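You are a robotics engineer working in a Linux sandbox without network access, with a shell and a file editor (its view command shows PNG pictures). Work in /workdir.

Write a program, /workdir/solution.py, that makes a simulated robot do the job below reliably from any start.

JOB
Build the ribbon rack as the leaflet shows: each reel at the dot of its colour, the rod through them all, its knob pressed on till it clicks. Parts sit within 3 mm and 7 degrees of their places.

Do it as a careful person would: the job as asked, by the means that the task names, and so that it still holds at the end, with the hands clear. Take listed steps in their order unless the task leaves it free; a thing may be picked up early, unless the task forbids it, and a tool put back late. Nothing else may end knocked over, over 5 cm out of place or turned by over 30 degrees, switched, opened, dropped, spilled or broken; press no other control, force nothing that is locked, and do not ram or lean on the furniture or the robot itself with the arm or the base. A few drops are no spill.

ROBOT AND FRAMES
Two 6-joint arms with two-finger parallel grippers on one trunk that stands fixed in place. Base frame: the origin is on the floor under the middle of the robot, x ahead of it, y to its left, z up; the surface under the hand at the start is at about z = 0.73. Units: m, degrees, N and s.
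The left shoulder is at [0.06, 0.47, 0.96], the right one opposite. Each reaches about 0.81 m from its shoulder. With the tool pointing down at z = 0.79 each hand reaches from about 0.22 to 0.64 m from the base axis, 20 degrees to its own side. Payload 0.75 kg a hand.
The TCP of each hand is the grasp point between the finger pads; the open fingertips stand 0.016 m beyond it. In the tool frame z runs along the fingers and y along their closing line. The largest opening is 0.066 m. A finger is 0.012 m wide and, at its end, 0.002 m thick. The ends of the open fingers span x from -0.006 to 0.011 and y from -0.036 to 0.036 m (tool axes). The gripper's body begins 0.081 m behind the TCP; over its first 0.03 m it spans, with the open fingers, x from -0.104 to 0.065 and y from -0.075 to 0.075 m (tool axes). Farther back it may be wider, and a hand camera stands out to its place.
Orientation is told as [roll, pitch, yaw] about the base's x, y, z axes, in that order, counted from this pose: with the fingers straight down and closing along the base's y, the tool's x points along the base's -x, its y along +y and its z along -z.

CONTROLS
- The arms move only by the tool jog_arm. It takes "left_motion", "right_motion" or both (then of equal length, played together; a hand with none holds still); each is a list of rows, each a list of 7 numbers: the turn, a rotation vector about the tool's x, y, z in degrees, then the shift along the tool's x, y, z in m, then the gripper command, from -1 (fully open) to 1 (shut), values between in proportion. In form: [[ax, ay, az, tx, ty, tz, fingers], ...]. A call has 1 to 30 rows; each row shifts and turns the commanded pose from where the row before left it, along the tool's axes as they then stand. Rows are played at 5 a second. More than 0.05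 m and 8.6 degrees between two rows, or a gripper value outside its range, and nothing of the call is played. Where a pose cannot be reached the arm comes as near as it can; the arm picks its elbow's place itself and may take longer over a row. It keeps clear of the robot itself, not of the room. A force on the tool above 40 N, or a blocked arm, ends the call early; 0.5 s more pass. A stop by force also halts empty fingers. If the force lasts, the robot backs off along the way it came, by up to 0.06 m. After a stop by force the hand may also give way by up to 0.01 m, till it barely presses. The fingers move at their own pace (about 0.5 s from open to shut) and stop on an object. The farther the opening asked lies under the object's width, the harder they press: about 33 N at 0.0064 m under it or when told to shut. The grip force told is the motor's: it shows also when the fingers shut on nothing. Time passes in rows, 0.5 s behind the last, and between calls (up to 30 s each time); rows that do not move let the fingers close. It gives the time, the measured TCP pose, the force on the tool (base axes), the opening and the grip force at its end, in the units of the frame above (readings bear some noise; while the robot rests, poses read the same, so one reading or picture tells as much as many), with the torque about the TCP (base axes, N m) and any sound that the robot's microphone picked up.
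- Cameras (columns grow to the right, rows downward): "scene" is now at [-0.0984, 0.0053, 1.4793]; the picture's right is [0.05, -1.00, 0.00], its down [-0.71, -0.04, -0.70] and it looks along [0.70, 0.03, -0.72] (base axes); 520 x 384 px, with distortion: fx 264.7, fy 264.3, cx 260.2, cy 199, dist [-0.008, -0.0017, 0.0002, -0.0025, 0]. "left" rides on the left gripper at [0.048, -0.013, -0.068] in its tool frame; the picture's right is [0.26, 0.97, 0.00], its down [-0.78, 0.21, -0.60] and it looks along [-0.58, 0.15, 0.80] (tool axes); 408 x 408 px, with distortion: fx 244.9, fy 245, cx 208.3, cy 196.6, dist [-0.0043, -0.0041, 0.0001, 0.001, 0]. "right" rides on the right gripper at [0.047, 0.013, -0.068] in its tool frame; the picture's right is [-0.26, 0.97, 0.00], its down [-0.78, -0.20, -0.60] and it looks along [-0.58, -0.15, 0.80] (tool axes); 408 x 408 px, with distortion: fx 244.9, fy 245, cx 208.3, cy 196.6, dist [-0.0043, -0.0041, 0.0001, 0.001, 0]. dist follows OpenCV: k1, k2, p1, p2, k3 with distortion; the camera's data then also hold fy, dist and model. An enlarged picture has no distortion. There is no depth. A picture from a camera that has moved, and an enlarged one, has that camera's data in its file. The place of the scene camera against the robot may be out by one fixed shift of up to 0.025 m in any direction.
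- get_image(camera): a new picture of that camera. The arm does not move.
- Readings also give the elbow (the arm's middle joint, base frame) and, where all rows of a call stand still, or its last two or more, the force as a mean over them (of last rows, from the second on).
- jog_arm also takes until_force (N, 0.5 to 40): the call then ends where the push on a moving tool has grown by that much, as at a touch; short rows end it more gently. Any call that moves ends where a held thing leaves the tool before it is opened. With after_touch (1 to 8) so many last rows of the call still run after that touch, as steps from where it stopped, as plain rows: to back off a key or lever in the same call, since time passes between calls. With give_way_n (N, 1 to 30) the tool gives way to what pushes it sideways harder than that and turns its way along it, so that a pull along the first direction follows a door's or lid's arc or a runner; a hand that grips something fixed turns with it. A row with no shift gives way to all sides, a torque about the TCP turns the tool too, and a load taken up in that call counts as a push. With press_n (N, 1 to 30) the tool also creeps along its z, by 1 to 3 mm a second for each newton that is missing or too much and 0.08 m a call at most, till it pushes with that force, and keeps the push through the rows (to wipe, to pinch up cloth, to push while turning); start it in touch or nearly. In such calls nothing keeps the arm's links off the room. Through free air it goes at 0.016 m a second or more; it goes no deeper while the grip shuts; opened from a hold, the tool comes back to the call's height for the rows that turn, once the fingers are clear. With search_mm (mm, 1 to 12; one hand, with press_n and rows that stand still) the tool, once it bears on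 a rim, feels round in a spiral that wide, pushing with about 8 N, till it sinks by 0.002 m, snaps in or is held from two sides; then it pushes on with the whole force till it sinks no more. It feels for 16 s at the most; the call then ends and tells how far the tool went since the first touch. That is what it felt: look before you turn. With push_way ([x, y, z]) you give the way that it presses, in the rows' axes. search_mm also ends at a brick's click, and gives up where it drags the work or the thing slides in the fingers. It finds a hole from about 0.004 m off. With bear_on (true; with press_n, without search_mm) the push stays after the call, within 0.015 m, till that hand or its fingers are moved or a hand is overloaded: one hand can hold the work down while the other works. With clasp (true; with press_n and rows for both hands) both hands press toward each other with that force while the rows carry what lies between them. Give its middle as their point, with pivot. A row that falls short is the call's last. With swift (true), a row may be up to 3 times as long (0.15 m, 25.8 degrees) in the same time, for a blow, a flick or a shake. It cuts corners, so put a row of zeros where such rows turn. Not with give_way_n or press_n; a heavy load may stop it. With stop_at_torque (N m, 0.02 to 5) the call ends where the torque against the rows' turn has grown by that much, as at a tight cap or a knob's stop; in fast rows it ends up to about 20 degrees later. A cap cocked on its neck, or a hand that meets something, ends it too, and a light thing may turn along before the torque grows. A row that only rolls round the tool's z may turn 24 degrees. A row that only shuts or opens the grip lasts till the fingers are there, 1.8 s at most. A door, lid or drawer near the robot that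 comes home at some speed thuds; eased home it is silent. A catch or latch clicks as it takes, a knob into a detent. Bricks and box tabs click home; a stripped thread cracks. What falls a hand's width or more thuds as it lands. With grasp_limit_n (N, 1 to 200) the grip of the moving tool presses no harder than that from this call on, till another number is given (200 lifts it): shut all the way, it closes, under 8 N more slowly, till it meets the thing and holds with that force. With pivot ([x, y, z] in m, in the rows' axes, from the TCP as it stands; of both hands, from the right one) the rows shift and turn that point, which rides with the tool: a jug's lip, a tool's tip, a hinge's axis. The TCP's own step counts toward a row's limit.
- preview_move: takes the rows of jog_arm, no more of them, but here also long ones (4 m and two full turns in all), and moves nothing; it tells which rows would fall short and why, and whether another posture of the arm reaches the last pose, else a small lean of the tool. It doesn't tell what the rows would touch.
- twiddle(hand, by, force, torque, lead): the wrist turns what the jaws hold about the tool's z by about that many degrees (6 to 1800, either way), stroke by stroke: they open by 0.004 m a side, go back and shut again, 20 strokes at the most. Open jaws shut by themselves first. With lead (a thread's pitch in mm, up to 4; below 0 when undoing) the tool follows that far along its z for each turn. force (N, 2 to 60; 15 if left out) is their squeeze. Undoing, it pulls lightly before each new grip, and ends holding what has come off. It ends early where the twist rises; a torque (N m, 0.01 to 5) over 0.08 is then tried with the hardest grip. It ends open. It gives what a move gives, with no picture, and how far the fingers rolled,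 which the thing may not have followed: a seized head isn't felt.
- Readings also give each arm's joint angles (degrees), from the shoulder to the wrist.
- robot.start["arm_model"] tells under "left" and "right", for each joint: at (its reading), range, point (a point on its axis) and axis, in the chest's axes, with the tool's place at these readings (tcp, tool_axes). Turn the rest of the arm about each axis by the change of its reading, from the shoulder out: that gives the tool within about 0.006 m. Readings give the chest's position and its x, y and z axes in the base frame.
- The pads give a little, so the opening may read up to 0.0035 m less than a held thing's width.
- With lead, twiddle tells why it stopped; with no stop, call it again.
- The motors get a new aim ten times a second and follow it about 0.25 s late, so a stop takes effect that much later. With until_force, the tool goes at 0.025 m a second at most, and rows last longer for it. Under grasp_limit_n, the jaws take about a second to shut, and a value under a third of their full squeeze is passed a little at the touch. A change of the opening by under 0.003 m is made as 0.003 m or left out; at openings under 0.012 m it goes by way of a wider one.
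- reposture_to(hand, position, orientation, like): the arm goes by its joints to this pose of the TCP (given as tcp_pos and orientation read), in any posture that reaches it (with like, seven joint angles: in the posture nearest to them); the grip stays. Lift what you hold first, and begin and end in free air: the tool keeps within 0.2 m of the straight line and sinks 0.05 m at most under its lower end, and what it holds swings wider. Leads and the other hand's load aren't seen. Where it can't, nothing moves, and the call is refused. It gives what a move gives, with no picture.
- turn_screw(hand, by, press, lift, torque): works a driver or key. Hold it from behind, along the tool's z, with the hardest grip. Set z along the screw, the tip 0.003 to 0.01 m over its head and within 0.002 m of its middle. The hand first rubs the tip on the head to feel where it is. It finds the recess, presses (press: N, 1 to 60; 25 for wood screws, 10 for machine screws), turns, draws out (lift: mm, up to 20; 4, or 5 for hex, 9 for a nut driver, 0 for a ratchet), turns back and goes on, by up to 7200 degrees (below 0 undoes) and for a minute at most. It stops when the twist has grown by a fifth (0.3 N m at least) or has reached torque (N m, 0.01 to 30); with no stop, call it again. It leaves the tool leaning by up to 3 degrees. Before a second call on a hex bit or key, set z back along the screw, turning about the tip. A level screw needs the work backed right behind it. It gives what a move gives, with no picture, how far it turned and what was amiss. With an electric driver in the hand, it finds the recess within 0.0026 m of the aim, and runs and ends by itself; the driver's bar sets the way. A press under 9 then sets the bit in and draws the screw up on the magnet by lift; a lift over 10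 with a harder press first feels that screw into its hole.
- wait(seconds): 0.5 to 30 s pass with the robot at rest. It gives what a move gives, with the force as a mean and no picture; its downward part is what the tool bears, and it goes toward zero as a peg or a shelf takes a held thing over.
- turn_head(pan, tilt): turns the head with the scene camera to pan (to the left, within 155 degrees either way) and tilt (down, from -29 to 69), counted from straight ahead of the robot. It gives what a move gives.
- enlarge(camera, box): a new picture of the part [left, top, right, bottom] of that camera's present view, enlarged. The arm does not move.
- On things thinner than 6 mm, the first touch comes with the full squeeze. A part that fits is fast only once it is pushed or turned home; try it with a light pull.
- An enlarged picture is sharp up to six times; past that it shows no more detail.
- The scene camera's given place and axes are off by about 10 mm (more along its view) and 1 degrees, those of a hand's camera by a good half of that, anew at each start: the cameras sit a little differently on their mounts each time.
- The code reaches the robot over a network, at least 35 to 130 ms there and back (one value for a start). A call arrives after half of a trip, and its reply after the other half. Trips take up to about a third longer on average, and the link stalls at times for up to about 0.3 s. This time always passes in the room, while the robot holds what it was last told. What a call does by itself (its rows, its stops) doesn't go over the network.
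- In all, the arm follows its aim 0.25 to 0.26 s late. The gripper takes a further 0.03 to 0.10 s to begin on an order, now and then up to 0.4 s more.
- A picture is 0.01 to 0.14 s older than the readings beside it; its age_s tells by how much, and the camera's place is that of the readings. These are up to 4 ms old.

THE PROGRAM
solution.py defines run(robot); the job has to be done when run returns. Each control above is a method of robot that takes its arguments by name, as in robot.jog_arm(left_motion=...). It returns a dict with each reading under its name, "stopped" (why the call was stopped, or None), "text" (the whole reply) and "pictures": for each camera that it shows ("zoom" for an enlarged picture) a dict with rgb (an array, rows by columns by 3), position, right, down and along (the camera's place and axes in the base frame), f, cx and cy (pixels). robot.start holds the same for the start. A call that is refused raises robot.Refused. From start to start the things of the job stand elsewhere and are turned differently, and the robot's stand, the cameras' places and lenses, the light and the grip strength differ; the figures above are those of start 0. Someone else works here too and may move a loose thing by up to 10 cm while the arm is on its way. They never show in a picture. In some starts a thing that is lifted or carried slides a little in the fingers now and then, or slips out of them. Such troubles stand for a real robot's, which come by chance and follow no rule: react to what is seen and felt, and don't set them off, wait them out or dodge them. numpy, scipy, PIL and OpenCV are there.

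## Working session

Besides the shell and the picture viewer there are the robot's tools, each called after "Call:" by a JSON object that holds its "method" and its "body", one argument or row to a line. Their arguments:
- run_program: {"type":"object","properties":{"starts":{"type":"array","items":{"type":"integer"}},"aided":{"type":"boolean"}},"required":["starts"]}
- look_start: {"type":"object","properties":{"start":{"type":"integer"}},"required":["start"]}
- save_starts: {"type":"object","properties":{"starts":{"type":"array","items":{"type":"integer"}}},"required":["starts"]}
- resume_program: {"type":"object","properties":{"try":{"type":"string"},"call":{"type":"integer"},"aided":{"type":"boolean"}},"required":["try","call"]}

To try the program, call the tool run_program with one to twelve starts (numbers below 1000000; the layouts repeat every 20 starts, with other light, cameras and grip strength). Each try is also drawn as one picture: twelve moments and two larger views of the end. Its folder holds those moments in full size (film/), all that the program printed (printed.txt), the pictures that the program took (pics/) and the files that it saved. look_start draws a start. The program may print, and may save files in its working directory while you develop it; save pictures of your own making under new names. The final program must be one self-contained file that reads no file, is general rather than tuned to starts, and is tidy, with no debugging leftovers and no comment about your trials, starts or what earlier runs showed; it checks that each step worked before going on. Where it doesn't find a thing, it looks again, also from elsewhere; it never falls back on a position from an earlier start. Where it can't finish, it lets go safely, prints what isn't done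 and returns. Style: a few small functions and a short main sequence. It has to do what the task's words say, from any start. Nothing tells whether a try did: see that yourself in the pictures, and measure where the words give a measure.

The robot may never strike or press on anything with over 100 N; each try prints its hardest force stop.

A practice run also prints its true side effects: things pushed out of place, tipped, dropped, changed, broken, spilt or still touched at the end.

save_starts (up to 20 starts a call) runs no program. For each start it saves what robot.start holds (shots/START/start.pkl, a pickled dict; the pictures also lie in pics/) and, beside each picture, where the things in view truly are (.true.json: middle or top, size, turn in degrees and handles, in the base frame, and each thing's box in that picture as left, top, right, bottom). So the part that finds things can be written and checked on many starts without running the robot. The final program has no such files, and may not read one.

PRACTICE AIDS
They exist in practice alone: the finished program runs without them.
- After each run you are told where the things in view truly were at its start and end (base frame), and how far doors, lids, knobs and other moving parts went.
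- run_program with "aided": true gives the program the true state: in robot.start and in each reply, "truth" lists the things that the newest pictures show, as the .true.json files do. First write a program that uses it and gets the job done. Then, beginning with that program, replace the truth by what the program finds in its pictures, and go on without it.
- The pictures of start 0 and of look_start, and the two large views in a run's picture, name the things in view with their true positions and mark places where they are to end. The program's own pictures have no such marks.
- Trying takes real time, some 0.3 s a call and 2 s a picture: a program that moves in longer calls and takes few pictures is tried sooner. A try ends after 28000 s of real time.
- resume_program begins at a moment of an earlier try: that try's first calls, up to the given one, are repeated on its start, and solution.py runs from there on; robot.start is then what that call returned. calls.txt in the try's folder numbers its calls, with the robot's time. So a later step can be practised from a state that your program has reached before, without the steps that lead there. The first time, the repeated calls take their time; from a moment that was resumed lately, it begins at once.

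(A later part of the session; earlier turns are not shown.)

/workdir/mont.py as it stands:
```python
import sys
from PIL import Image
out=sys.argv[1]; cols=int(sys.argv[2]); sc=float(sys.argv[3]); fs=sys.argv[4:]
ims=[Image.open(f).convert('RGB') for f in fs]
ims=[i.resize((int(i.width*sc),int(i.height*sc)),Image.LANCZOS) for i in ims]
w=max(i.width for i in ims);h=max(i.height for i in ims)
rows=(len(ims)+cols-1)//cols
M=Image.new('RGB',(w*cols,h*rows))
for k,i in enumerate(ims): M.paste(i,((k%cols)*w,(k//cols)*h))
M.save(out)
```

View /workdir/pics/m1.png

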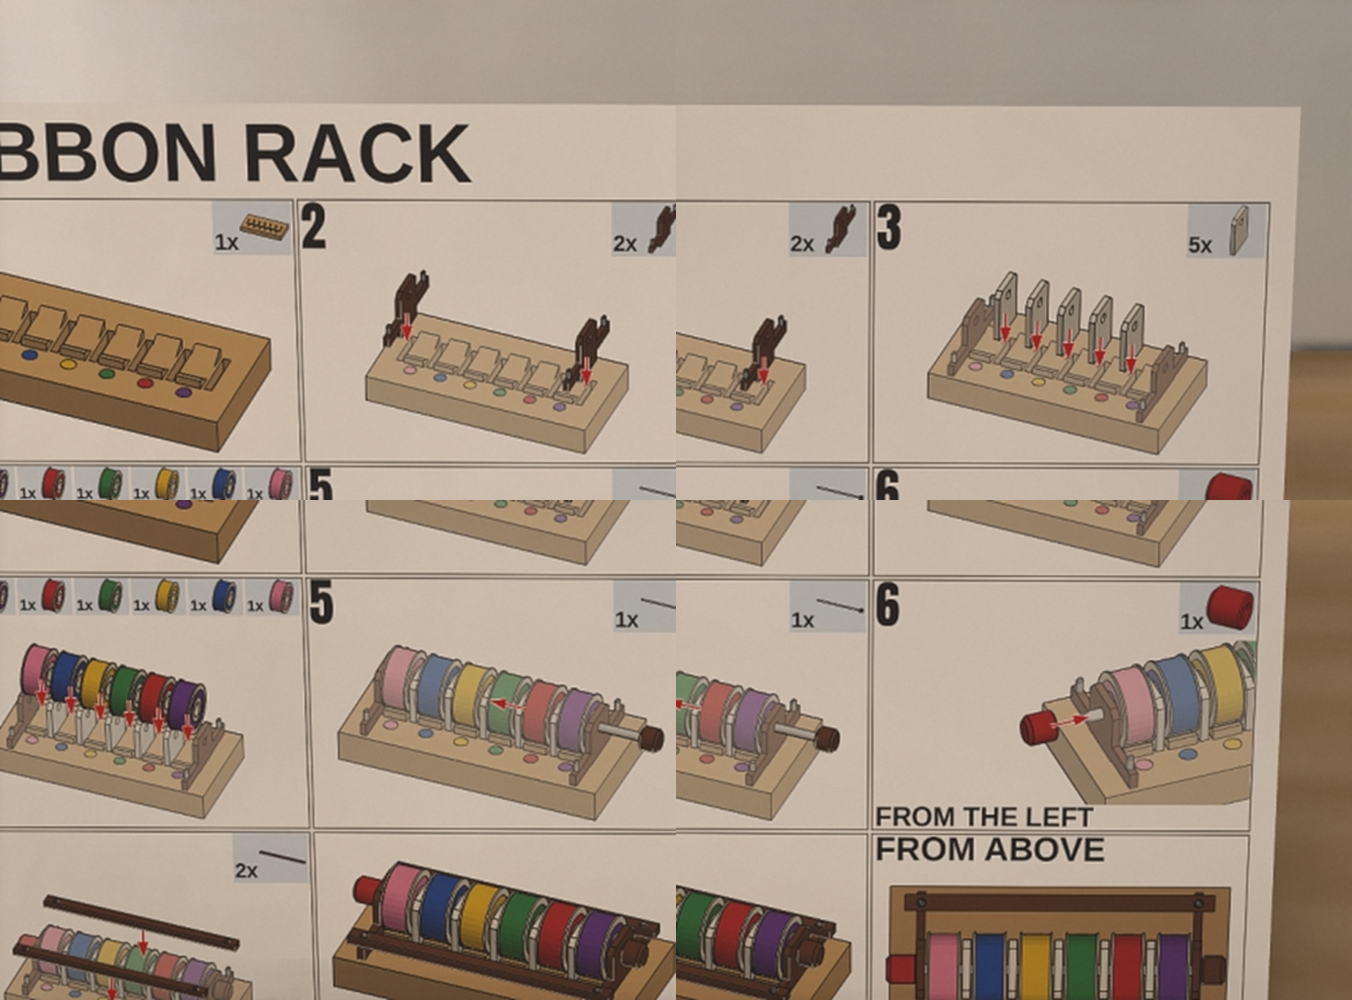

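View /workdir/pics/m2.png

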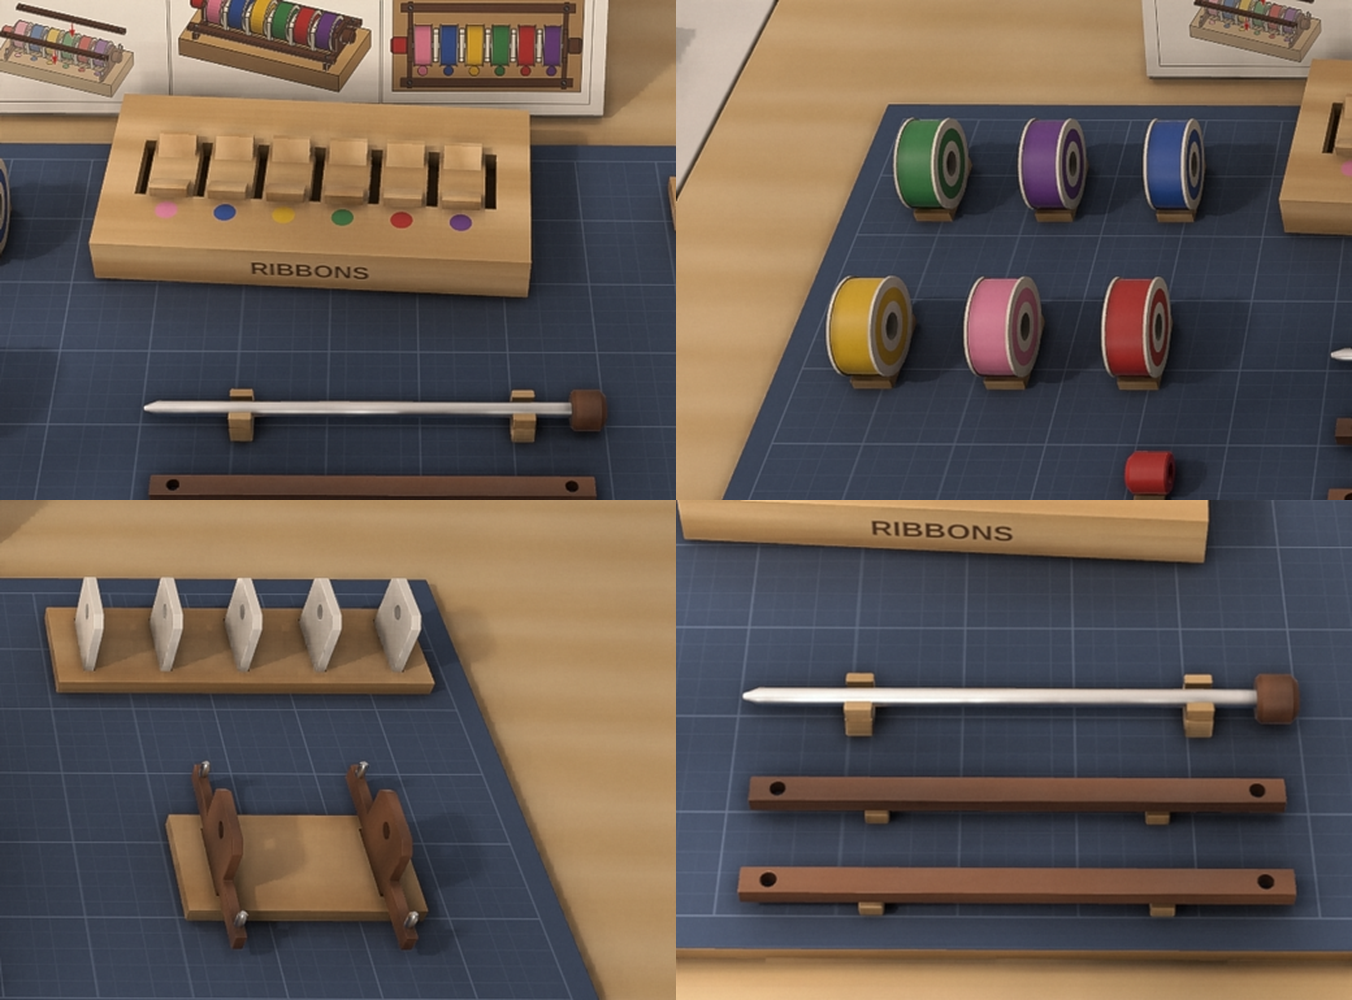

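```bash
cd /workdir; python3 - <<'EOF'
import json,pickle,numpy as np
for s in range(20):
    th={}
    for c in ['scene','left','right']:
        for t in json.load(open(f'shots/{s}/pics/000_{c}.true.json'))['things']:
            th[(t['name'],tuple(t['centre']))]=t
    d=pickle.load(open(f'shots/{s}/start.pkl','rb'))
    print('start',s,'head',d['head pan, tilt'],'L',d['left_tcp_pos'],'R',d['right_tcp_pos'], 'chest',d['chest position'])
    names=sorted(set(k[0] for k in th))
    for n in names:
        L=sorted([t for k,t in th.items() if k[0]==n],key=lambda t:(round(t['centre'][0],1),t['centre'][1]))
        print('   ',n,L[0]['size'],'z',L[0]['centre'][2],' '.join('(%.3f,%.3f|%.0f)'%(t['centre'][0],t['centre'][1],t['yaw']) for t in L))
EOF
```

```text
start 0 head [2.8, 45.7] L [0.3132, 0.1641, 1.0599] R [0.3384, -0.0979, 0.9813] chest [0.0001, 0.0001, 0.9602]
    guide rail [0.228, 0.012, 0.008] z 0.75 (0.376,-0.003|-90)
    rack divider [0.006, 0.044, 0.054] z 0.766 (0.566,-0.396|-90) (0.566,-0.348|-90) (0.566,-0.300|-90) (0.567,-0.252|-90) (0.567,-0.204|-90)
    rack end [0.006, 0.116, 0.054] z 0.766 (0.401,-0.343|-90) (0.402,-0.253|-90)
    reel rod [0.022, 0.022, 0.244] z 0.755 (0.423,-0.004|180)
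    ribbon rack base [0.25, 0.124, 0.04] z 0.759 (0.581,0.029|-94)
    ribbon reel [0.056, 0.056, 0.024] z 0.767 (0.435,0.227|0) (0.435,0.302|0) (0.436,0.377|0) (0.560,0.226|0) (0.560,0.301|0) (0.561,0.376|0)
start 1 head [8.1, 58.1] L [0.317, 0.1583, 1.0778] R [0.2733, -0.0931, 1.0794] chest [-0.0, -0.0001, 0.9601]
    guide rail [0.228, 0.012, 0.008] z 0.75 (0.317,-0.015|-90)
    rack divider [0.006, 0.044, 0.054] z 0.766 (0.511,-0.406|-90) (0.511,-0.358|-90) (0.511,-0.310|-90) (0.511,-0.262|-90) (0.511,-0.214|-90)
    rack end [0.006, 0.116, 0.054] z 0.766 (0.346,-0.355|-90) (0.346,-0.265|-90)
    reel rod [0.022, 0.022, 0.244] z 0.755 (0.364,-0.015|-180)
    ribbon rack base [0.25, 0.124, 0.04] z 0.759 (0.501,0.017|76)
    ribbon reel [0.056, 0.056, 0.024] z 0.767 (0.373,0.216|0) (0.373,0.291|0) (0.372,0.366|0) (0.498,0.216|0) (0.498,0.291|0) (0.497,0.366|0)
start 2 head [6.1, 55.7] L [0.3199, 0.1512, 1.0089] R [0.3391, -0.0953, 1.0351] chest [0.0001, 0.0001, 0.9602]
    guide rail [0.228, 0.012, 0.008] z 0.75 (0.326,-0.004|-89)
    rack divider [0.006, 0.044, 0.054] z 0.766 (0.527,-0.392|-89) (0.526,-0.344|-89) (0.525,-0.296|-89) (0.524,-0.248|-89) (0.523,-0.200|-89)
    rack end [0.006, 0.116, 0.054] z 0.766 (0.361,-0.343|-89) (0.359,-0.253|-89)
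    reel rod [0.022, 0.022, 0.244] z 0.755 (0.373,-0.004|-179)
    ribbon rack base [0.25, 0.124, 0.04] z 0.759 (0.479,-0.001|-89)
    ribbon reel [0.056, 0.056, 0.024] z 0.767 (0.379,0.227|1) (0.377,0.302|1) (0.376,0.377|1) (0.504,0.230|1) (0.502,0.305|1) (0.501,0.380|1)
start 3 head [-10.3, 59.7] L [0.3431, 0.0834, 0.9934] R [0.4672, -0.3414, 1.0003] chest [-0.0, -0.0001, 0.9601]
    guide rail [0.228, 0.012, 0.008] z 0.75 (0.364,-0.119|-90)
    rack divider [0.006, 0.044, 0.054] z 0.766 (0.557,-0.511|-90) (0.557,-0.463|-90) (0.557,-0.415|-90) (0.557,-0.367|-90) (0.557,-0.319|-90)
    rack end [0.006, 0.116, 0.054] z 0.766 (0.392,-0.459|-90) (0.392,-0.369|-90)
    reel rod [0.022, 0.022, 0.244] z 0.755 (0.411,-0.120|180)
    ribbon rack base [0.25, 0.124, 0.04] z 0.759 (0.547,-0.148|88)
    ribbon reel [0.056, 0.056, 0.024] z 0.767 (0.422,0.111|0) (0.422,0.186|0) (0.422,0.261|0) (0.547,0.111|0) (0.547,0.186|0) (0.547,0.261|0)
start 4 head [-2.3, 44.4] L [0.3059, 0.1792, 1.0838] R [0.3376, -0.1, 0.9869] chest [-0.0001, 0.0001, 0.96]
    guide rail [0.228, 0.012, 0.008] z 0.75 (0.283,0.003|-90)
    rack divider [0.006, 0.044, 0.054] z 0.766 (0.474,-0.390|-90) (0.475,-0.342|-90) (0.475,-0.294|-90) (0.475,-0.246|-90) (0.475,-0.198|-90)
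    rack end [0.006, 0.116, 0.054] z 0.766 (0.310,-0.337|-90) (0.310,-0.247|-90)
    reel rod [0.022, 0.022, 0.244] z 0.755 (0.330,0.002|180)
    ribbon rack base [0.25, 0.124, 0.04] z 0.759 (0.443,0.025|-99)
    ribbon reel [0.056, 0.056, 0.024] z 0.767 (0.342,0.233|0) (0.342,0.308|0) (0.343,0.383|0) (0.467,0.233|0) (0.467,0.308|0) (0.467,0.383|0)
start 5 head [8.3, 53.2] L [0.3519, 0.2266, 1.0608] R [0.3376, -0.1013, 1.0066] chest [-0.0001, -0.0003, 0.9598]
    guide rail [0.228, 0.012, 0.008] z 0.75 (0.324,-0.020|-88)
    rack divider [0.006, 0.044, 0.054] z 0.766 (0.531,-0.405|-88) (0.529,-0.357|-88) (0.527,-0.309|-88) (0.525,-0.261|-88) (0.524,-0.213|-88)
    rack end [0.006, 0.116, 0.054] z 0.766 (0.364,-0.359|-88) (0.361,-0.269|-88)
    reel rod [0.022, 0.022, 0.244] z 0.755 (0.371,-0.019|-178)
    ribbon rack base [0.25, 0.124, 0.04] z 0.759 (0.524,0.048|-94)
    ribbon reel [0.056, 0.056, 0.024] z 0.767 (0.372,0.212|2) (0.370,0.287|2) (0.367,0.362|2) (0.497,0.217|2) (0.495,0.292|2) (0.492,0.367|2)
start 6 head [-3.0, 48.1] L [0.3264, 0.136, 1.007] R [0.3358, -0.1062, 1.015] chest [0.0001, -0.0002, 0.96]
    guide rail [0.228, 0.012, 0.008] z 0.75 (0.327,-0.055|-91)
    rack divider [0.006, 0.044, 0.054] z 0.766 (0.513,-0.451|-91) (0.514,-0.403|-91) (0.515,-0.355|-91) (0.516,-0.307|-91) (0.517,-0.259|-91)
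    rack end [0.006, 0.116, 0.054] z 0.766 (0.349,-0.396|-91) (0.351,-0.306|-91)
    reel rod [0.022, 0.022, 0.244] z 0.755 (0.374,-0.057|179)
    ribbon rack base [0.25, 0.124, 0.04] z 0.759 (0.488,-0.016|-87)
    ribbon reel [0.056, 0.056, 0.024] z 0.767 (0.388,0.174|-1) (0.390,0.249|-1) (0.391,0.324|-1) (0.513,0.172|-1) (0.515,0.247|-1) (0.516,0.322|-1)
start 7 head [7.5, 47.1] L [0.3903, 0.1461, 0.9581] R [0.3298, -0.1244, 0.9837] chest [0.0, 0.0, 0.96]
    guide rail [0.228, 0.012, 0.008] z 0.75 (0.326,-0.060|-90)
    rack divider [0.006, 0.044, 0.054] z 0.766 (0.518,-0.453|-90) (0.518,-0.405|-90) (0.518,-0.357|-90) (0.518,-0.309|-90) (0.518,-0.261|-90)
    rack end [0.006, 0.116, 0.054] z 0.766 (0.353,-0.400|-90) (0.353,-0.310|-90)
    reel rod [0.022, 0.022, 0.244] z 0.755 (0.373,-0.061|180)
    ribbon rack base [0.25, 0.124, 0.04] z 0.759 (0.479,-0.061|-90)
    ribbon reel [0.056, 0.056, 0.024] z 0.767 (0.383,0.170|0) (0.384,0.245|0) (0.384,0.320|0) (0.508,0.169|0) (0.509,0.244|0) (0.509,0.319|0)
start 8 head [9.3, 58.1] L [0.2601, 0.129, 1.0782] R [0.3303, -0.1235, 0.9974] chest [-0.0001, 0.0001, 0.96]
    guide rail [0.228, 0.012, 0.008] z 0.75 (0.377,-0.010|-90)
    rack divider [0.006, 0.044, 0.054] z 0.766 (0.570,-0.402|-90) (0.570,-0.354|-90) (0.570,-0.306|-90) (0.570,-0.258|-90) (0.570,-0.210|-90)
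    rack end [0.006, 0.116, 0.054] z 0.766 (0.405,-0.350|-90) (0.405,-0.260|-90)
    reel rod [0.022, 0.022, 0.244] z 0.755 (0.424,-0.011|-180)
    ribbon rack base [0.25, 0.124, 0.04] z 0.759 (0.530,-0.010|-90)
    ribbon reel [0.056, 0.056, 0.024] z 0.767 (0.434,0.220|0) (0.434,0.295|0) (0.434,0.370|0) (0.559,0.220|0) (0.559,0.295|0) (0.559,0.370|0)
start 9 head [3.0, 58.0] L [0.3878, 0.2529, 1.0134] R [0.345, -0.0657, 0.9585] chest [0.0002, -0.0, 0.96]
    guide rail [0.228, 0.012, 0.008] z 0.75 (0.373,0.054|-88)
    rack divider [0.006, 0.044, 0.054] z 0.766 (0.577,-0.333|-88) (0.576,-0.285|-88) (0.574,-0.237|-88) (0.573,-0.189|-88) (0.572,-0.141|-88)
    rack end [0.006, 0.116, 0.054] z 0.766 (0.411,-0.285|-88) (0.408,-0.196|-88)
    reel rod [0.022, 0.022, 0.244] z 0.755 (0.420,0.054|-178)
    ribbon rack base [0.25, 0.124, 0.04] z 0.759 (0.542,0.099|-74)
    ribbon reel [0.056, 0.056, 0.024] z 0.767 (0.424,0.285|2) (0.421,0.360|2) (0.419,0.435|2) (0.548,0.289|2) (0.546,0.364|2) (0.544,0.439|2)
start 10 head [8.2, 61.3] L [0.3619, 0.2092, 1.0523] R [0.3317, -0.1207, 0.9932] chest [-0.0002, -0.0001, 0.9599]
    guide rail [0.228, 0.012, 0.008] z 0.75 (0.326,-0.015|-89)
    rack divider [0.006, 0.044, 0.054] z 0.766 (0.525,-0.404|-89) (0.524,-0.356|-89) (0.523,-0.308|-89) (0.523,-0.260|-89) (0.522,-0.212|-89)
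    rack end [0.006, 0.116, 0.054] z 0.766 (0.359,-0.354|-89) (0.358,-0.264|-89)
    reel rod [0.022, 0.022, 0.244] z 0.755 (0.373,-0.015|-179)
    ribbon rack base [0.25, 0.124, 0.04] z 0.759 (0.479,-0.012|-89)
    ribbon reel [0.056, 0.056, 0.024] z 0.767 (0.379,0.216|1) (0.378,0.291|1) (0.377,0.366|1) (0.504,0.218|1) (0.503,0.293|1) (0.502,0.368|1)
start 11 head [-5.8, 55.1] L [0.2844, 0.0542, 1.0478] R [0.3683, -0.1973, 1.031] chest [-0.0, 0.0, 0.9601]
    guide rail [0.228, 0.012, 0.008] z 0.75 (0.378,-0.111|-91)
    rack divider [0.006, 0.044, 0.054] z 0.766 (0.562,-0.507|-91) (0.563,-0.459|-91) (0.564,-0.411|-91) (0.565,-0.363|-91) (0.566,-0.315|-91)
    rack end [0.006, 0.116, 0.054] z 0.766 (0.398,-0.452|-91) (0.400,-0.362|-91)
    reel rod [0.022, 0.022, 0.244] z 0.755 (0.425,-0.113|179)
    ribbon rack base [0.25, 0.124, 0.04] z 0.759 (0.531,-0.115|-91)
    ribbon reel [0.056, 0.056, 0.024] z 0.767 (0.440,0.118|-1) (0.442,0.193|-1) (0.444,0.268|-1) (0.565,0.115|-1) (0.567,0.190|-1) (0.569,0.265|-1)
start 12 head [-3.5, 57.3] L [0.4095, 0.321, 1.0191] R [0.3422, -0.083, 1.0142] chest [0.0, -0.0, 0.9602]
    guide rail [0.228, 0.012, 0.008] z 0.75 (0.316,0.024|-91)
    rack divider [0.006, 0.044, 0.054] z 0.766 (0.502,-0.371|-91) (0.503,-0.323|-91) (0.504,-0.275|-91) (0.505,-0.227|-91) (0.505,-0.179|-91)
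    rack end [0.006, 0.116, 0.054] z 0.766 (0.338,-0.316|-91) (0.339,-0.226|-91)
    reel rod [0.022, 0.022, 0.244] z 0.755 (0.362,0.023|179)
    ribbon rack base [0.25, 0.124, 0.04] z 0.759 (0.504,0.026|-103)
    ribbon reel [0.056, 0.056, 0.024] z 0.767 (0.376,0.254|-1) (0.378,0.329|-1) (0.379,0.403|-1) (0.501,0.252|-1) (0.503,0.327|-1) (0.504,0.401|-1)
start 13 head [-8.5, 58.5] L [0.3729, 0.1887, 1.009] R [0.3706, -0.1915, 0.9808] chest [0.0001, -0.0001, 0.9601]
    guide rail [0.228, 0.012, 0.008] z 0.75 (0.372,-0.052|-89)
    rack divider [0.006, 0.044, 0.054] z 0.766 (0.572,-0.440|-89) (0.571,-0.392|-89) (0.570,-0.344|-89) (0.569,-0.296|-89) (0.568,-0.248|-89)
    rack end [0.006, 0.116, 0.054] z 0.766 (0.406,-0.391|-89) (0.404,-0.301|-89)
    reel rod [0.022, 0.022, 0.244] z 0.755 (0.419,-0.052|-179)
    ribbon rack base [0.25, 0.124, 0.04] z 0.759 (0.525,-0.049|-89)
    ribbon reel [0.056, 0.056, 0.024] z 0.767 (0.426,0.179|1) (0.424,0.254|1) (0.423,0.329|1) (0.549,0.256|1) (0.548,0.331|1) (0.551,0.181|1)
start 14 head [-9.6, 47.9] L [0.3594, 0.2128, 1.0042] R [0.3737, -0.1848, 1.0166] chest [-0.0, -0.0001, 0.9601]
    guide rail [0.228, 0.012, 0.008] z 0.75 (0.329,-0.058|-90)
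    rack divider [0.006, 0.044, 0.054] z 0.766 (0.524,-0.449|-90) (0.524,-0.401|-90) (0.523,-0.353|-90) (0.523,-0.305|-90) (0.523,-0.257|-90)
    rack end [0.006, 0.116, 0.054] z 0.766 (0.359,-0.397|-90) (0.358,-0.307|-90)
    reel rod [0.022, 0.022, 0.244] z 0.755 (0.376,-0.058|-180)
    ribbon rack base [0.25, 0.124, 0.04] z 0.759 (0.505,0.017|-93)
    ribbon reel [0.056, 0.056, 0.024] z 0.767 (0.385,0.173|0) (0.385,0.248|0) (0.384,0.323|0) (0.510,0.173|0) (0.510,0.248|0) (0.509,0.323|0)
start 15 head [-1.3, 53.3] L [0.307, 0.1764, 1.058] R [0.375, -0.1835, 1.0055] chest [0.0, 0.0002, 0.9601]
    guide rail [0.228, 0.012, 0.008] z 0.75 (0.372,-0.054|-89)
    rack divider [0.006, 0.044, 0.054] z 0.766 (0.570,-0.444|-89) (0.569,-0.396|-89) (0.569,-0.348|-89) (0.568,-0.300|-89) (0.567,-0.252|-89)
    rack end [0.006, 0.116, 0.054] z 0.766 (0.404,-0.393|-89) (0.403,-0.303|-89)
    reel rod [0.022, 0.022, 0.244] z 0.755 (0.419,-0.054|-179)
    ribbon rack base [0.25, 0.124, 0.04] z 0.759 (0.553,-0.004|-87)
    ribbon reel [0.056, 0.056, 0.024] z 0.767 (0.427,0.177|1) (0.426,0.252|1) (0.425,0.327|1) (0.552,0.178|1) (0.551,0.253|1) (0.550,0.328|1)
start 16 head [-4.2, 56.4] L [0.2607, 0.1277, 1.088] R [0.3356, -0.108, 1.0034] chest [-0.0001, 0.0001, 0.9601]
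    guide rail [0.228, 0.012, 0.008] z 0.75 (0.325,-0.041|-89)
    rack divider [0.006, 0.044, 0.054] z 0.766 (0.526,-0.429|-89) (0.525,-0.381|-89) (0.524,-0.333|-89) (0.523,-0.285|-89) (0.522,-0.237|-89)
    rack end [0.006, 0.116, 0.054] z 0.766 (0.360,-0.380|-89) (0.358,-0.290|-89)
    reel rod [0.022, 0.022, 0.244] z 0.755 (0.372,-0.041|-179)
    ribbon rack base [0.25, 0.124, 0.04] z 0.759 (0.478,-0.038|-89)
    ribbon reel [0.056, 0.056, 0.024] z 0.767 (0.378,0.190|1) (0.376,0.265|1) (0.375,0.340|1) (0.503,0.193|1) (0.501,0.268|1) (0.500,0.343|1)
start 17 head [0.5, 52.1] L [0.3544, 0.2216, 1.0491] R [0.3495, -0.0391, 0.9976] chest [0.0001, 0.0001, 0.9601]
    guide rail [0.228, 0.012, 0.008] z 0.75 (0.334,0.052|-89)
    rack divider [0.006, 0.044, 0.054] z 0.766 (0.533,-0.337|-89) (0.532,-0.289|-89) (0.531,-0.241|-89) (0.530,-0.193|-89) (0.530,-0.145|-89)
    rack end [0.006, 0.116, 0.054] z 0.766 (0.367,-0.288|-89) (0.366,-0.198|-89)
    reel rod [0.022, 0.022, 0.244] z 0.755 (0.381,0.051|-179)
    ribbon rack base [0.25, 0.124, 0.04] z 0.759 (0.487,0.054|-89)
    ribbon reel [0.056, 0.056, 0.024] z 0.767 (0.388,0.283|1) (0.387,0.358|1) (0.386,0.433|1) (0.513,0.284|1) (0.512,0.359|1) (0.511,0.434|1)
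start 18 head [6.1, 58.5] L [0.3586, 0.2143, 1.0576] R [0.2816, -0.0641, 1.0496] chest [0.0, -0.0002, 0.96]
    guide rail [0.228, 0.012, 0.008] z 0.75 (0.329,-0.003|-90)
    rack divider [0.006, 0.044, 0.054] z 0.766 (0.522,-0.395|-90) (0.522,-0.347|-90) (0.522,-0.299|-90) (0.522,-0.251|-90) (0.522,-0.203|-90)
    rack end [0.006, 0.116, 0.054] z 0.766 (0.357,-0.343|-90) (0.357,-0.253|-90)
    reel rod [0.022, 0.022, 0.244] z 0.755 (0.376,-0.004|180)
    ribbon rack base [0.25, 0.124, 0.04] z 0.759 (0.482,-0.003|-90)
    ribbon reel [0.056, 0.056, 0.024] z 0.767 (0.386,0.227|0) (0.387,0.302|0) (0.387,0.377|0) (0.511,0.227|0) (0.512,0.302|0) (0.512,0.377|0)
start 19 head [9.5, 51.5] L [0.3597, 0.3047, 1.0115] R [0.3438, -0.0718, 0.9595] chest [0.0002, 0.0, 0.9599]
    guide rail [0.228, 0.012, 0.008] z 0.75 (0.377,0.054|-89)
    rack divider [0.006, 0.044, 0.054] z 0.766 (0.575,-0.335|-89) (0.575,-0.287|-89) (0.574,-0.239|-89) (0.573,-0.191|-89) (0.573,-0.143|-89)
    rack end [0.006, 0.116, 0.054] z 0.766 (0.410,-0.286|-89) (0.409,-0.196|-89)
    reel rod [0.022, 0.022, 0.244] z 0.755 (0.424,0.054|-179)
    ribbon rack base [0.25, 0.124, 0.04] z 0.759 (0.549,0.090|102)
    ribbon reel [0.056, 0.056, 0.024] z 0.767 (0.432,0.285|1) (0.431,0.360|1) (0.430,0.435|1) (0.557,0.286|1) (0.556,0.361|1) (0.555,0.436|1)
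```

```bash
cd /workdir; python3 - <<'EOF'
import pickle
from PIL import Image
M=Image.new('RGB',(520*4,384*5))
for s in range(20):
    d=pickle.load(open(f'shots/{s}/start.pkl','rb'))
    M.paste(Image.fromarray(d['pictures']['scene']['rgb']),((s%4)*520,(s//4)*384))
M.save('pics/all.png')
EOF
```

```text
(no output)
```

View /workdir/pics/all.png

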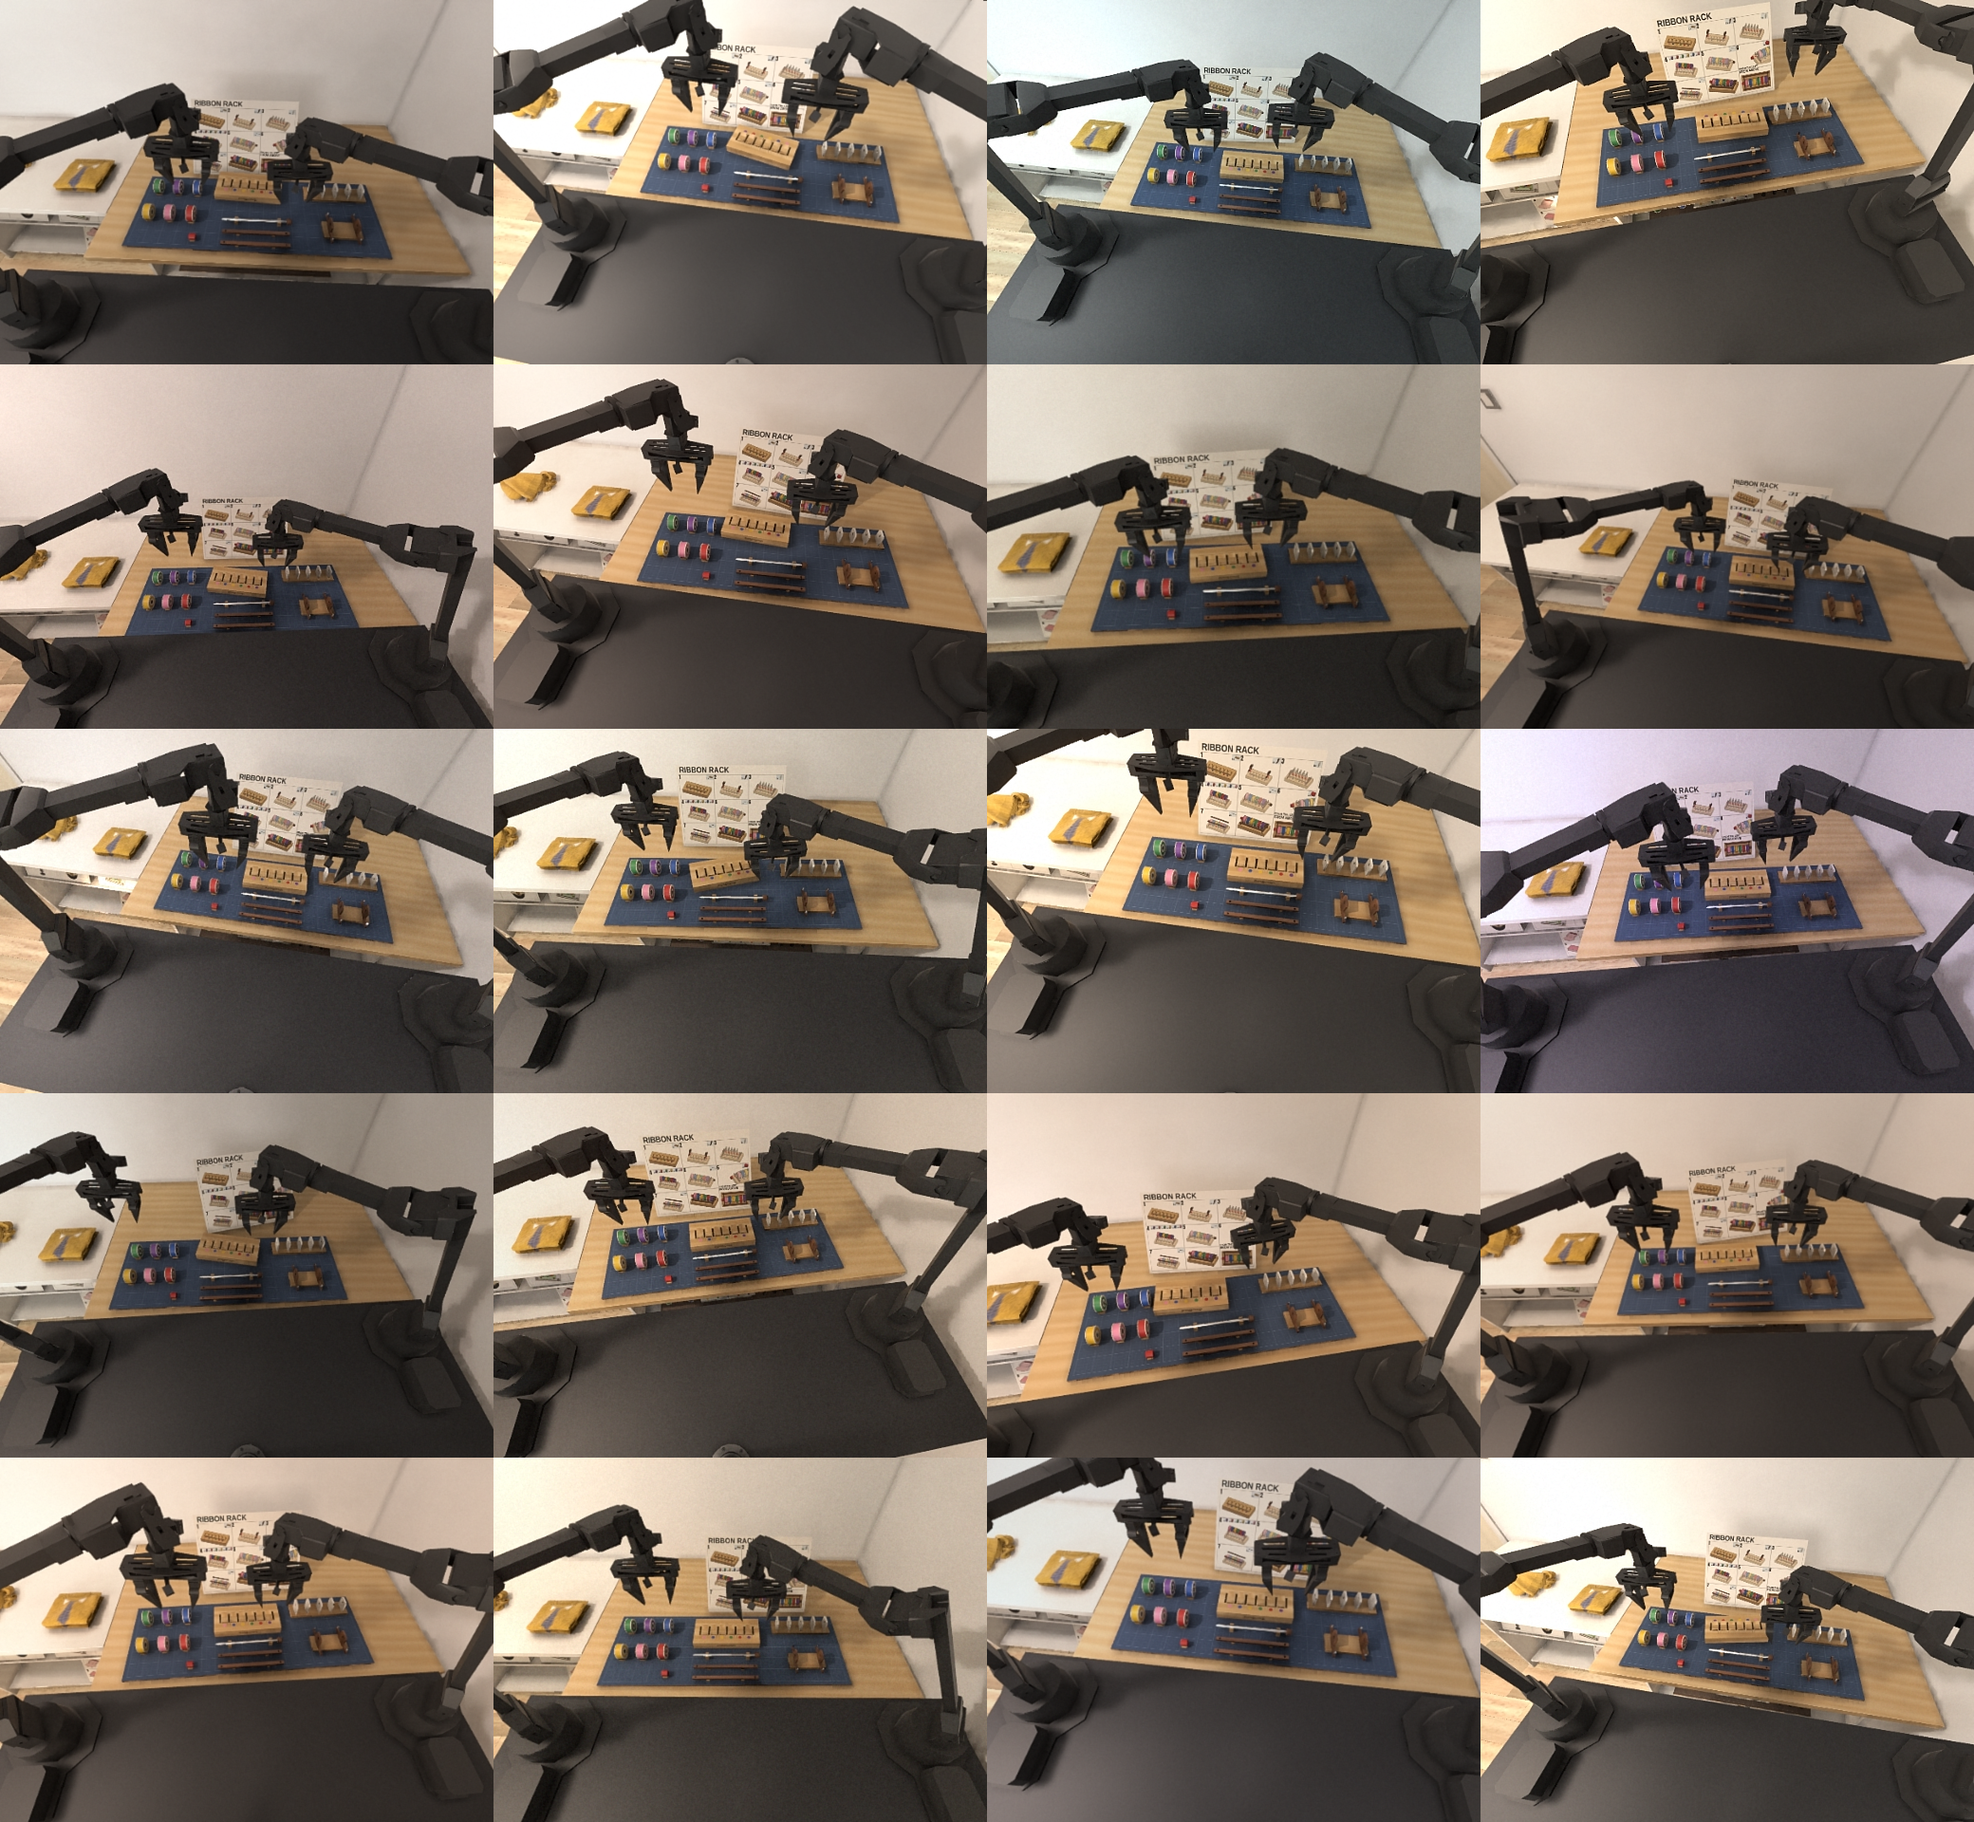

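```bash
cd /workdir
cat > solution.py <<'EOF'
import numpy as np, pickle
from scipy.spatial.transform import Rotation as Rot
R0=np.diag([-1.,1,-1])
def rot(o): return Rot.from_euler('xyz',o,degrees=True).as_matrix()@R0
LOG=[]
def show(tag,r,h='right'):
    print(tag,'t',r['t'],r[h+'_tcp_pos'],r[h+'_orientation'],'F',r[h+'_wrist_force'],'op',r[h+'_opening'],r['stopped'],list(r['pictures']))
def run(robot):
    r=robot.reposture_to(hand='left',position=[0.25,0.45,1.1],orientation=[0,0,0])
    r=robot.reposture_to(hand='right',position=[0.48,-0.0,0.88],orientation=[0,0,0]); show('rep',r)
    for i in range(3):
        r=robot.jog_arm(right_motion=[[0,0,0,0,0,0,-1]]); show('zero',r)
    print(r['text'])
    for ax in (3,4,5):
        for d in [0.001]*6+[-0.001]*6+[0.01,-0.01]:
            row=[0,0,0,0,0,0,-1]; row[ax]=d
            r=robot.jog_arm(right_motion=[row]); show('ax%d %g'%(ax,d),r)
    for ax in (0,1,2):
        for d in [1]*3+[-1]*3:
            row=[0,0,0,0,0,0,-1]; row[ax]=d
            r=robot.jog_arm(right_motion=[row]); show('ax%d %g'%(ax,d),r)
    r=robot.wait(seconds=2); show('wait',r)
    for g in [-0.5,0,0.5,0.7,0.8,1,-1]:
        r=robot.jog_arm(right_motion=[[0,0,0,0,0,0,g]]); show('g %g'%g,r)
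        r=robot.get_image(camera='right')
EOF
```

```text
(no output)
```

Call:
{"method": "run_program", "body": {
  "starts": [2]
}}

```text
start 2: the program crashed; ended at 2 s after 2 calls; force stops 0; side effects: none; picture: runs/004_start2/film.png
truly, at the start (base frame, m): ribbon rack base middle [0.479, -0.001, 0.759], turned -89.0 degrees; rack end middle [0.359, -0.253, 0.766], turned -89.0 degrees; rack end middle [0.361, -0.343, 0.766], turned -89.0 degrees; rack divider middle [0.523, -0.2, 0.766], turned -89.0 degrees; rack divider middle [0.524, -0.248, 0.766], turned -89.0 degrees; rack divider middle [0.525, -0.296, 0.766], turned -89.0 degrees; rack divider middle [0.526, -0.344, 0.766], turned -89.0 degrees; rack divider middle [0.527, -0.392, 0.766], turned -89.0 degrees; ribbon reel middle [0.377, 0.302, 0.767], turned 1.0 degrees; ribbon reel middle [0.504, 0.23, 0.767], turned 1.0 degrees; ribbon reel middle [0.376, 0.377, 0.767], turned 1.0 degrees; ribbon reel middle [0.501, 0.38, 0.767], turned 1.0 degrees; ribbon reel middle [0.379, 0.227, 0.767], turned 1.0 degrees; ribbon reel middle [0.502, 0.305, 0.767], turned 1.0 degrees; reel rod middle [0.373, -0.004, 0.755], turned -179.0 degrees; guide rail middle [0.326, -0.004, 0.75], turned -89.0 degrees
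truly, at the end (base frame, m): ribbon rack base middle [0.479, -0.001, 0.759], turned -89.0 degrees; rack end middle [0.359, -0.253, 0.766], turned -89.0 degrees; rack end middle [0.361, -0.343, 0.766], turned -89.0 degrees; rack divider middle [0.523, -0.2, 0.766], turned -89.0 degrees; rack divider middle [0.524, -0.248, 0.766], turned -89.0 degrees; rack divider middle [0.525, -0.296, 0.766], turned -89.0 degrees; rack divider middle [0.526, -0.344, 0.766], turned -89.0 degrees; rack divider middle [0.527, -0.392, 0.766], turned -89.0 degrees; ribbon reel middle [0.377, 0.302, 0.767], turned 1.0 degrees; ribbon reel middle [0.504, 0.23, 0.767], turned 1.0 degrees; ribbon reel middle [0.376, 0.377, 0.767], turned 1.0 degrees; ribbon reel middle [0.501, 0.38, 0.767], turned 1.0 degrees; ribbon reel middle [0.379, 0.227, 0.767], turned 1.0 degrees; ribbon reel middle [0.502, 0.305, 0.767], turned 1.0 degrees; reel rod middle [0.373, -0.004, 0.755], turned -179.0 degrees; guide rail middle [0.326, -0.004, 0.75], turned -89.0 degrees
Traceback (most recent call last):
  File "solution.py", line 10, in run
    r=robot.reposture_to(hand='right',position=[0.48,-0.0,0.88],orientation=[0,0,0]); show('rep',r)
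Refused: it found no way there; nothing moved
```

```bash
cd /workdir; cat > xlib.py <<'EOF'
import numpy as np, pickle
from scipy.spatial.transform import Rotation as Rot
R0=np.diag([-1.,1,-1])
def rot(o): return Rot.from_euler('xyz',o,degrees=True).as_matrix()@R0
def show(tag,r,h='right'):
    print(tag,'t',r['t'],r[h+'_tcp_pos'],r[h+'_orientation'],'F',r[h+'_wrist_force'],'op',r[h+'_opening'],r['stopped'],list(r['pictures']))
def rows_to(p0,Ra,p1,Rb,g,step=0.03,astep=6):
    rv=Rot.from_matrix(Ra.T@Rb).as_rotvec()
    n=int(max(1,np.ceil(np.linalg.norm(p1-p0)/step),np.ceil(np.degrees(np.linalg.norm(rv))/astep)))
    rows=[];R=Ra
    for i in range(n):
        rows.append([*np.degrees(rv/n),*(R.T@(p1-p0)/n),g]); R=R@Rot.from_rotvec(rv/n).as_matrix()
    return [[float(x) for x in r] for r in rows]
def goto(robot,r,h,p,o,g=-1,**kw):
    rows=rows_to(np.array(r[h+'_tcp_pos']),rot(r[h+'_orientation']),np.array(p),rot(o),g)
    return robot.jog_arm(**{h+'_motion':rows},**kw)
EOF
cat xlib.py > solution.py; cat >> solution.py <<'EOF'
def run(robot):
    r=goto(robot,robot.start,'left',[0.25,0.45,1.05],[0,0,0]); show('l',r,'left')
    r=goto(robot,r,'right',[0.48,0,0.88],[0,0,0]); show('r',r)
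    for i in range(3):
        r=robot.jog_arm(right_motion=[[0,0,0,0,0,0,-1]]); show('zero',r)
    print(r['text'])
    for ax in (3,4,5):
        for d in [0.001]*6+[-0.001]*6+[0.01,-0.01]:
            row=[0,0,0,0,0,0,-1]; row[ax]=d
            r=robot.jog_arm(right_motion=[row]); show('ax%d %g'%(ax,d),r)
    for ax in (0,1,2):
        for d in [1]*3+[-1]*3:
            row=[0,0,0,0,0,0,-1]; row[ax]=d
            r=robot.jog_arm(right_motion=[row]); show('ax%d %g'%(ax,d),r)
    r=robot.wait(seconds=2); show('wait',r)
    for g in [-0.5,0,0.5,0.7,0.8,1,-1]:
        r=robot.jog_arm(right_motion=[[0,0,0,0,0,0,g]]); show('g %g'%g,r)
        r=robot.get_image(camera='right')
EOF
```

```text
(no output)
```

Call:
{"method": "run_program", "body": {
  "starts": [2]
}}

```text
start 2: the program ran to its end; ended at 64 s after 80 calls; force stops 0; side effects: none; picture: runs/005_start2/film.png
truly, at the start (base frame, m): ribbon rack base middle [0.479, -0.001, 0.759], turned -89.0 degrees; rack end middle [0.359, -0.253, 0.766], turned -89.0 degrees; rack end middle [0.361, -0.343, 0.766], turned -89.0 degrees; rack divider middle [0.523, -0.2, 0.766], turned -89.0 degrees; rack divider middle [0.524, -0.248, 0.766], turned -89.0 degrees; rack divider middle [0.525, -0.296, 0.766], turned -89.0 degrees; rack divider middle [0.526, -0.344, 0.766], turned -89.0 degrees; rack divider middle [0.527, -0.392, 0.766], turned -89.0 degrees; ribbon reel middle [0.377, 0.302, 0.767], turned 1.0 degrees; ribbon reel middle [0.504, 0.23, 0.767], turned 1.0 degrees; ribbon reel middle [0.376, 0.377, 0.767], turned 1.0 degrees; ribbon reel middle [0.501, 0.38, 0.767], turned 1.0 degrees; ribbon reel middle [0.379, 0.227, 0.767], turned 1.0 degrees; ribbon reel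 middle [0.502, 0.305, 0.767], turned 1.0 degrees; reel rod middle [0.373, -0.004, 0.755], turned -179.0 degrees; guide rail middle [0.326, -0.004, 0.75], turned -89.0 degrees
truly, at the end (base frame, m): ribbon rack base middle [0.479, -0.001, 0.759], turned -89.0 degrees; rack end middle [0.359, -0.253, 0.766], turned -89.0 degrees; rack end middle [0.361, -0.343, 0.766], turned -89.0 degrees; rack divider middle [0.523, -0.2, 0.766], turned -89.0 degrees; rack divider middle [0.524, -0.248, 0.766], turned -89.0 degrees; rack divider middle [0.525, -0.296, 0.766], turned -89.0 degrees; rack divider middle [0.526, -0.344, 0.766], turned -89.0 degrees; rack divider middle [0.527, -0.392, 0.766], turned -89.0 degrees; ribbon reel middle [0.377, 0.302, 0.767], turned 1.0 degrees; ribbon reel middle [0.504, 0.23, 0.767], turned 1.0 degrees; ribbon reel middle [0.376, 0.377, 0.767], turned 1.0 degrees; ribbon reel middle [0.501, 0.38, 0.767], turned 1.0 degrees; ribbon reel middle [0.379, 0.227, 0.767], turned 1.0 degrees; ribbon reel middle [0.502, 0.305, 0.767], turned 1.0 degrees; reel rod middle [0.373, -0.004, 0.755], turned -179.0 degrees; guide rail middle [0.326, -0.004, 0.75], turned -89.0 degrees
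[-1.2, 1.1, 0.1] F [-0.4, -1.3, -1.6] op 0.0659 None []
ax0 1 t 40.0 [0.4325, -0.0375, 0.9318] [-1.0, 0.2, 0.1] F [-2.1, -1.4, -0.5] op 0.0659 None []
ax0 1 t 40.8 [0.4342, -0.0385, 0.932] [-2.0, 0.3, -0.1] F [-2.4, -3.0, 0.0] op 0.0659 None []
ax0 1 t 41.6 [0.4339, -0.0383, 0.9313] [-2.9, 0.4, 0.0] F [-2.6, -2.8, -1.0] op 0.0659 None []
ax0 -1 t 42.3 [0.4342, -0.0365, 0.9278] [-2.6, 0.5, 0.0] F [1.9, 1.6, 0.0] op 0.0659 None []
ax0 -1 t 43.1 [0.4322, -0.0355, 0.9182] [-2.1, 0.9, 0.2] F [3.2, 3.7, -0.1] op 0.0659 None []
ax0 -1 t 43.8 [0.4318, -0.0347, 0.9181] [-1.4, 0.7, 0.2] F [3.8, 4.7, -0.7] op 0.0659 None []
ax1 1 t 44.5 [0.4305, -0.0363, 0.9215] [-1.2, 1.8, 0.1] F [-1.6, -1.2, -1.7] op 0.0659 None []
ax1 1 t 45.4 [0.4314, -0.0348, 0.9314] [-0.3, 2.2, 0.0] F [-1.6, -1.9, -0.7] op 0.0659 None []
ax1 1 t 46.1 [0.4313, -0.035, 0.9313] [-0.5, 3.2, 0.0] F [-2.9, -1.5, 0.6] op 0.0659 None []
ax1 -1 t 46.9 [0.4331, -0.0359, 0.9182] [-1.2, 3.1, -0.2] F [3.7, 4.3, 0.1] op 0.0659 None []
ax1 -1 t 47.6 [0.4346, -0.0374, 0.9182] [-1.0, 2.1, -0.3] F [4.4, 3.6, 0.7] op 0.0659 None []
ax1 -1 t 48.4 [0.4347, -0.0379, 0.9184] [-1.1, 1.3, -0.2] F [4.3, 4.0, 0.4] op 0.0659 None []
ax2 1 t 49.2 [0.4341, -0.0383, 0.9229] [-1.0, 1.0, -0.7] F [-1.1, -1.9, -1.2] op 0.0659 None []
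ax2 1 t 50.0 [0.435, -0.0376, 0.9222] [-0.8, 0.7, -1.8] F [-0.1, 0.6, -0.4] op 0.0659 None []
ax2 1 t 50.7 [0.4344, -0.0383, 0.9222] [-1.0, 0.8, -2.7] F [-1.4, -2.2, -0.9] op 0.0659 None []
ax2 -1 t 51.5 [0.4341, -0.0382, 0.9258] [-1.0, 0.8, -2.7] F [-1.7, -3.5, -0.7] op 0.0659 None []
ax2 -1 t 52.2 [0.4342, -0.0381, 0.926] [-1.0, 0.8, -1.6] F [-0.9, -1.0, -0.3] op 0.0659 None []
ax2 -1 t 53.0 [0.4342, -0.038, 0.9261] [-0.9, 0.8, -0.3] F [-0.5, -0.7, 0.2] op 0.0659 None []
wait t 55.5 [0.4343, -0.038, 0.9263] [-0.9, 0.8, -0.2] F [-0.4, 0.0, -0.3] op 0.0659 None []
g -0.5 t 56.5 [0.4349, -0.0373, 0.924] [-0.7, 0.7, -0.2] F [2.3, 3.6, -0.1] op 0.05 None []
g 0 t 57.5 [0.4345, -0.0372, 0.9211] [-0.8, 0.7, -0.2] F [2.7, 3.0, 0.4] op 0.0329 None []
g 0.5 t 58.5 [0.434, -0.0381, 0.9219] [-1.0, 0.9, -0.2] F [-1.9, -1.6, 0.3] op 0.017 None []
g 0.7 t 59.5 [0.4336, -0.0386, 0.924] [-0.9, 0.8, -0.2] F [-2.2, -1.9, -0.3] op 0.01 None []
g 0.8 t 60.8 [0.4342, -0.0378, 0.9283] [-0.7, 0.6, -0.2] F [-3.6, -3.3, -2.1] op 0.0057 None []
g 1 t 61.8 [0.4343, -0.0373, 0.9231] [-0.6, 0.6, -0.2] F [3.6, 3.3, 0.8] op 0.0 None []
g -1 t 63.7 [0.4343, -0.0384, 0.9232] [-0.9, 0.6, -0.2] F [-1.2, -1.5, 0.7] op 0.0659 None []
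```

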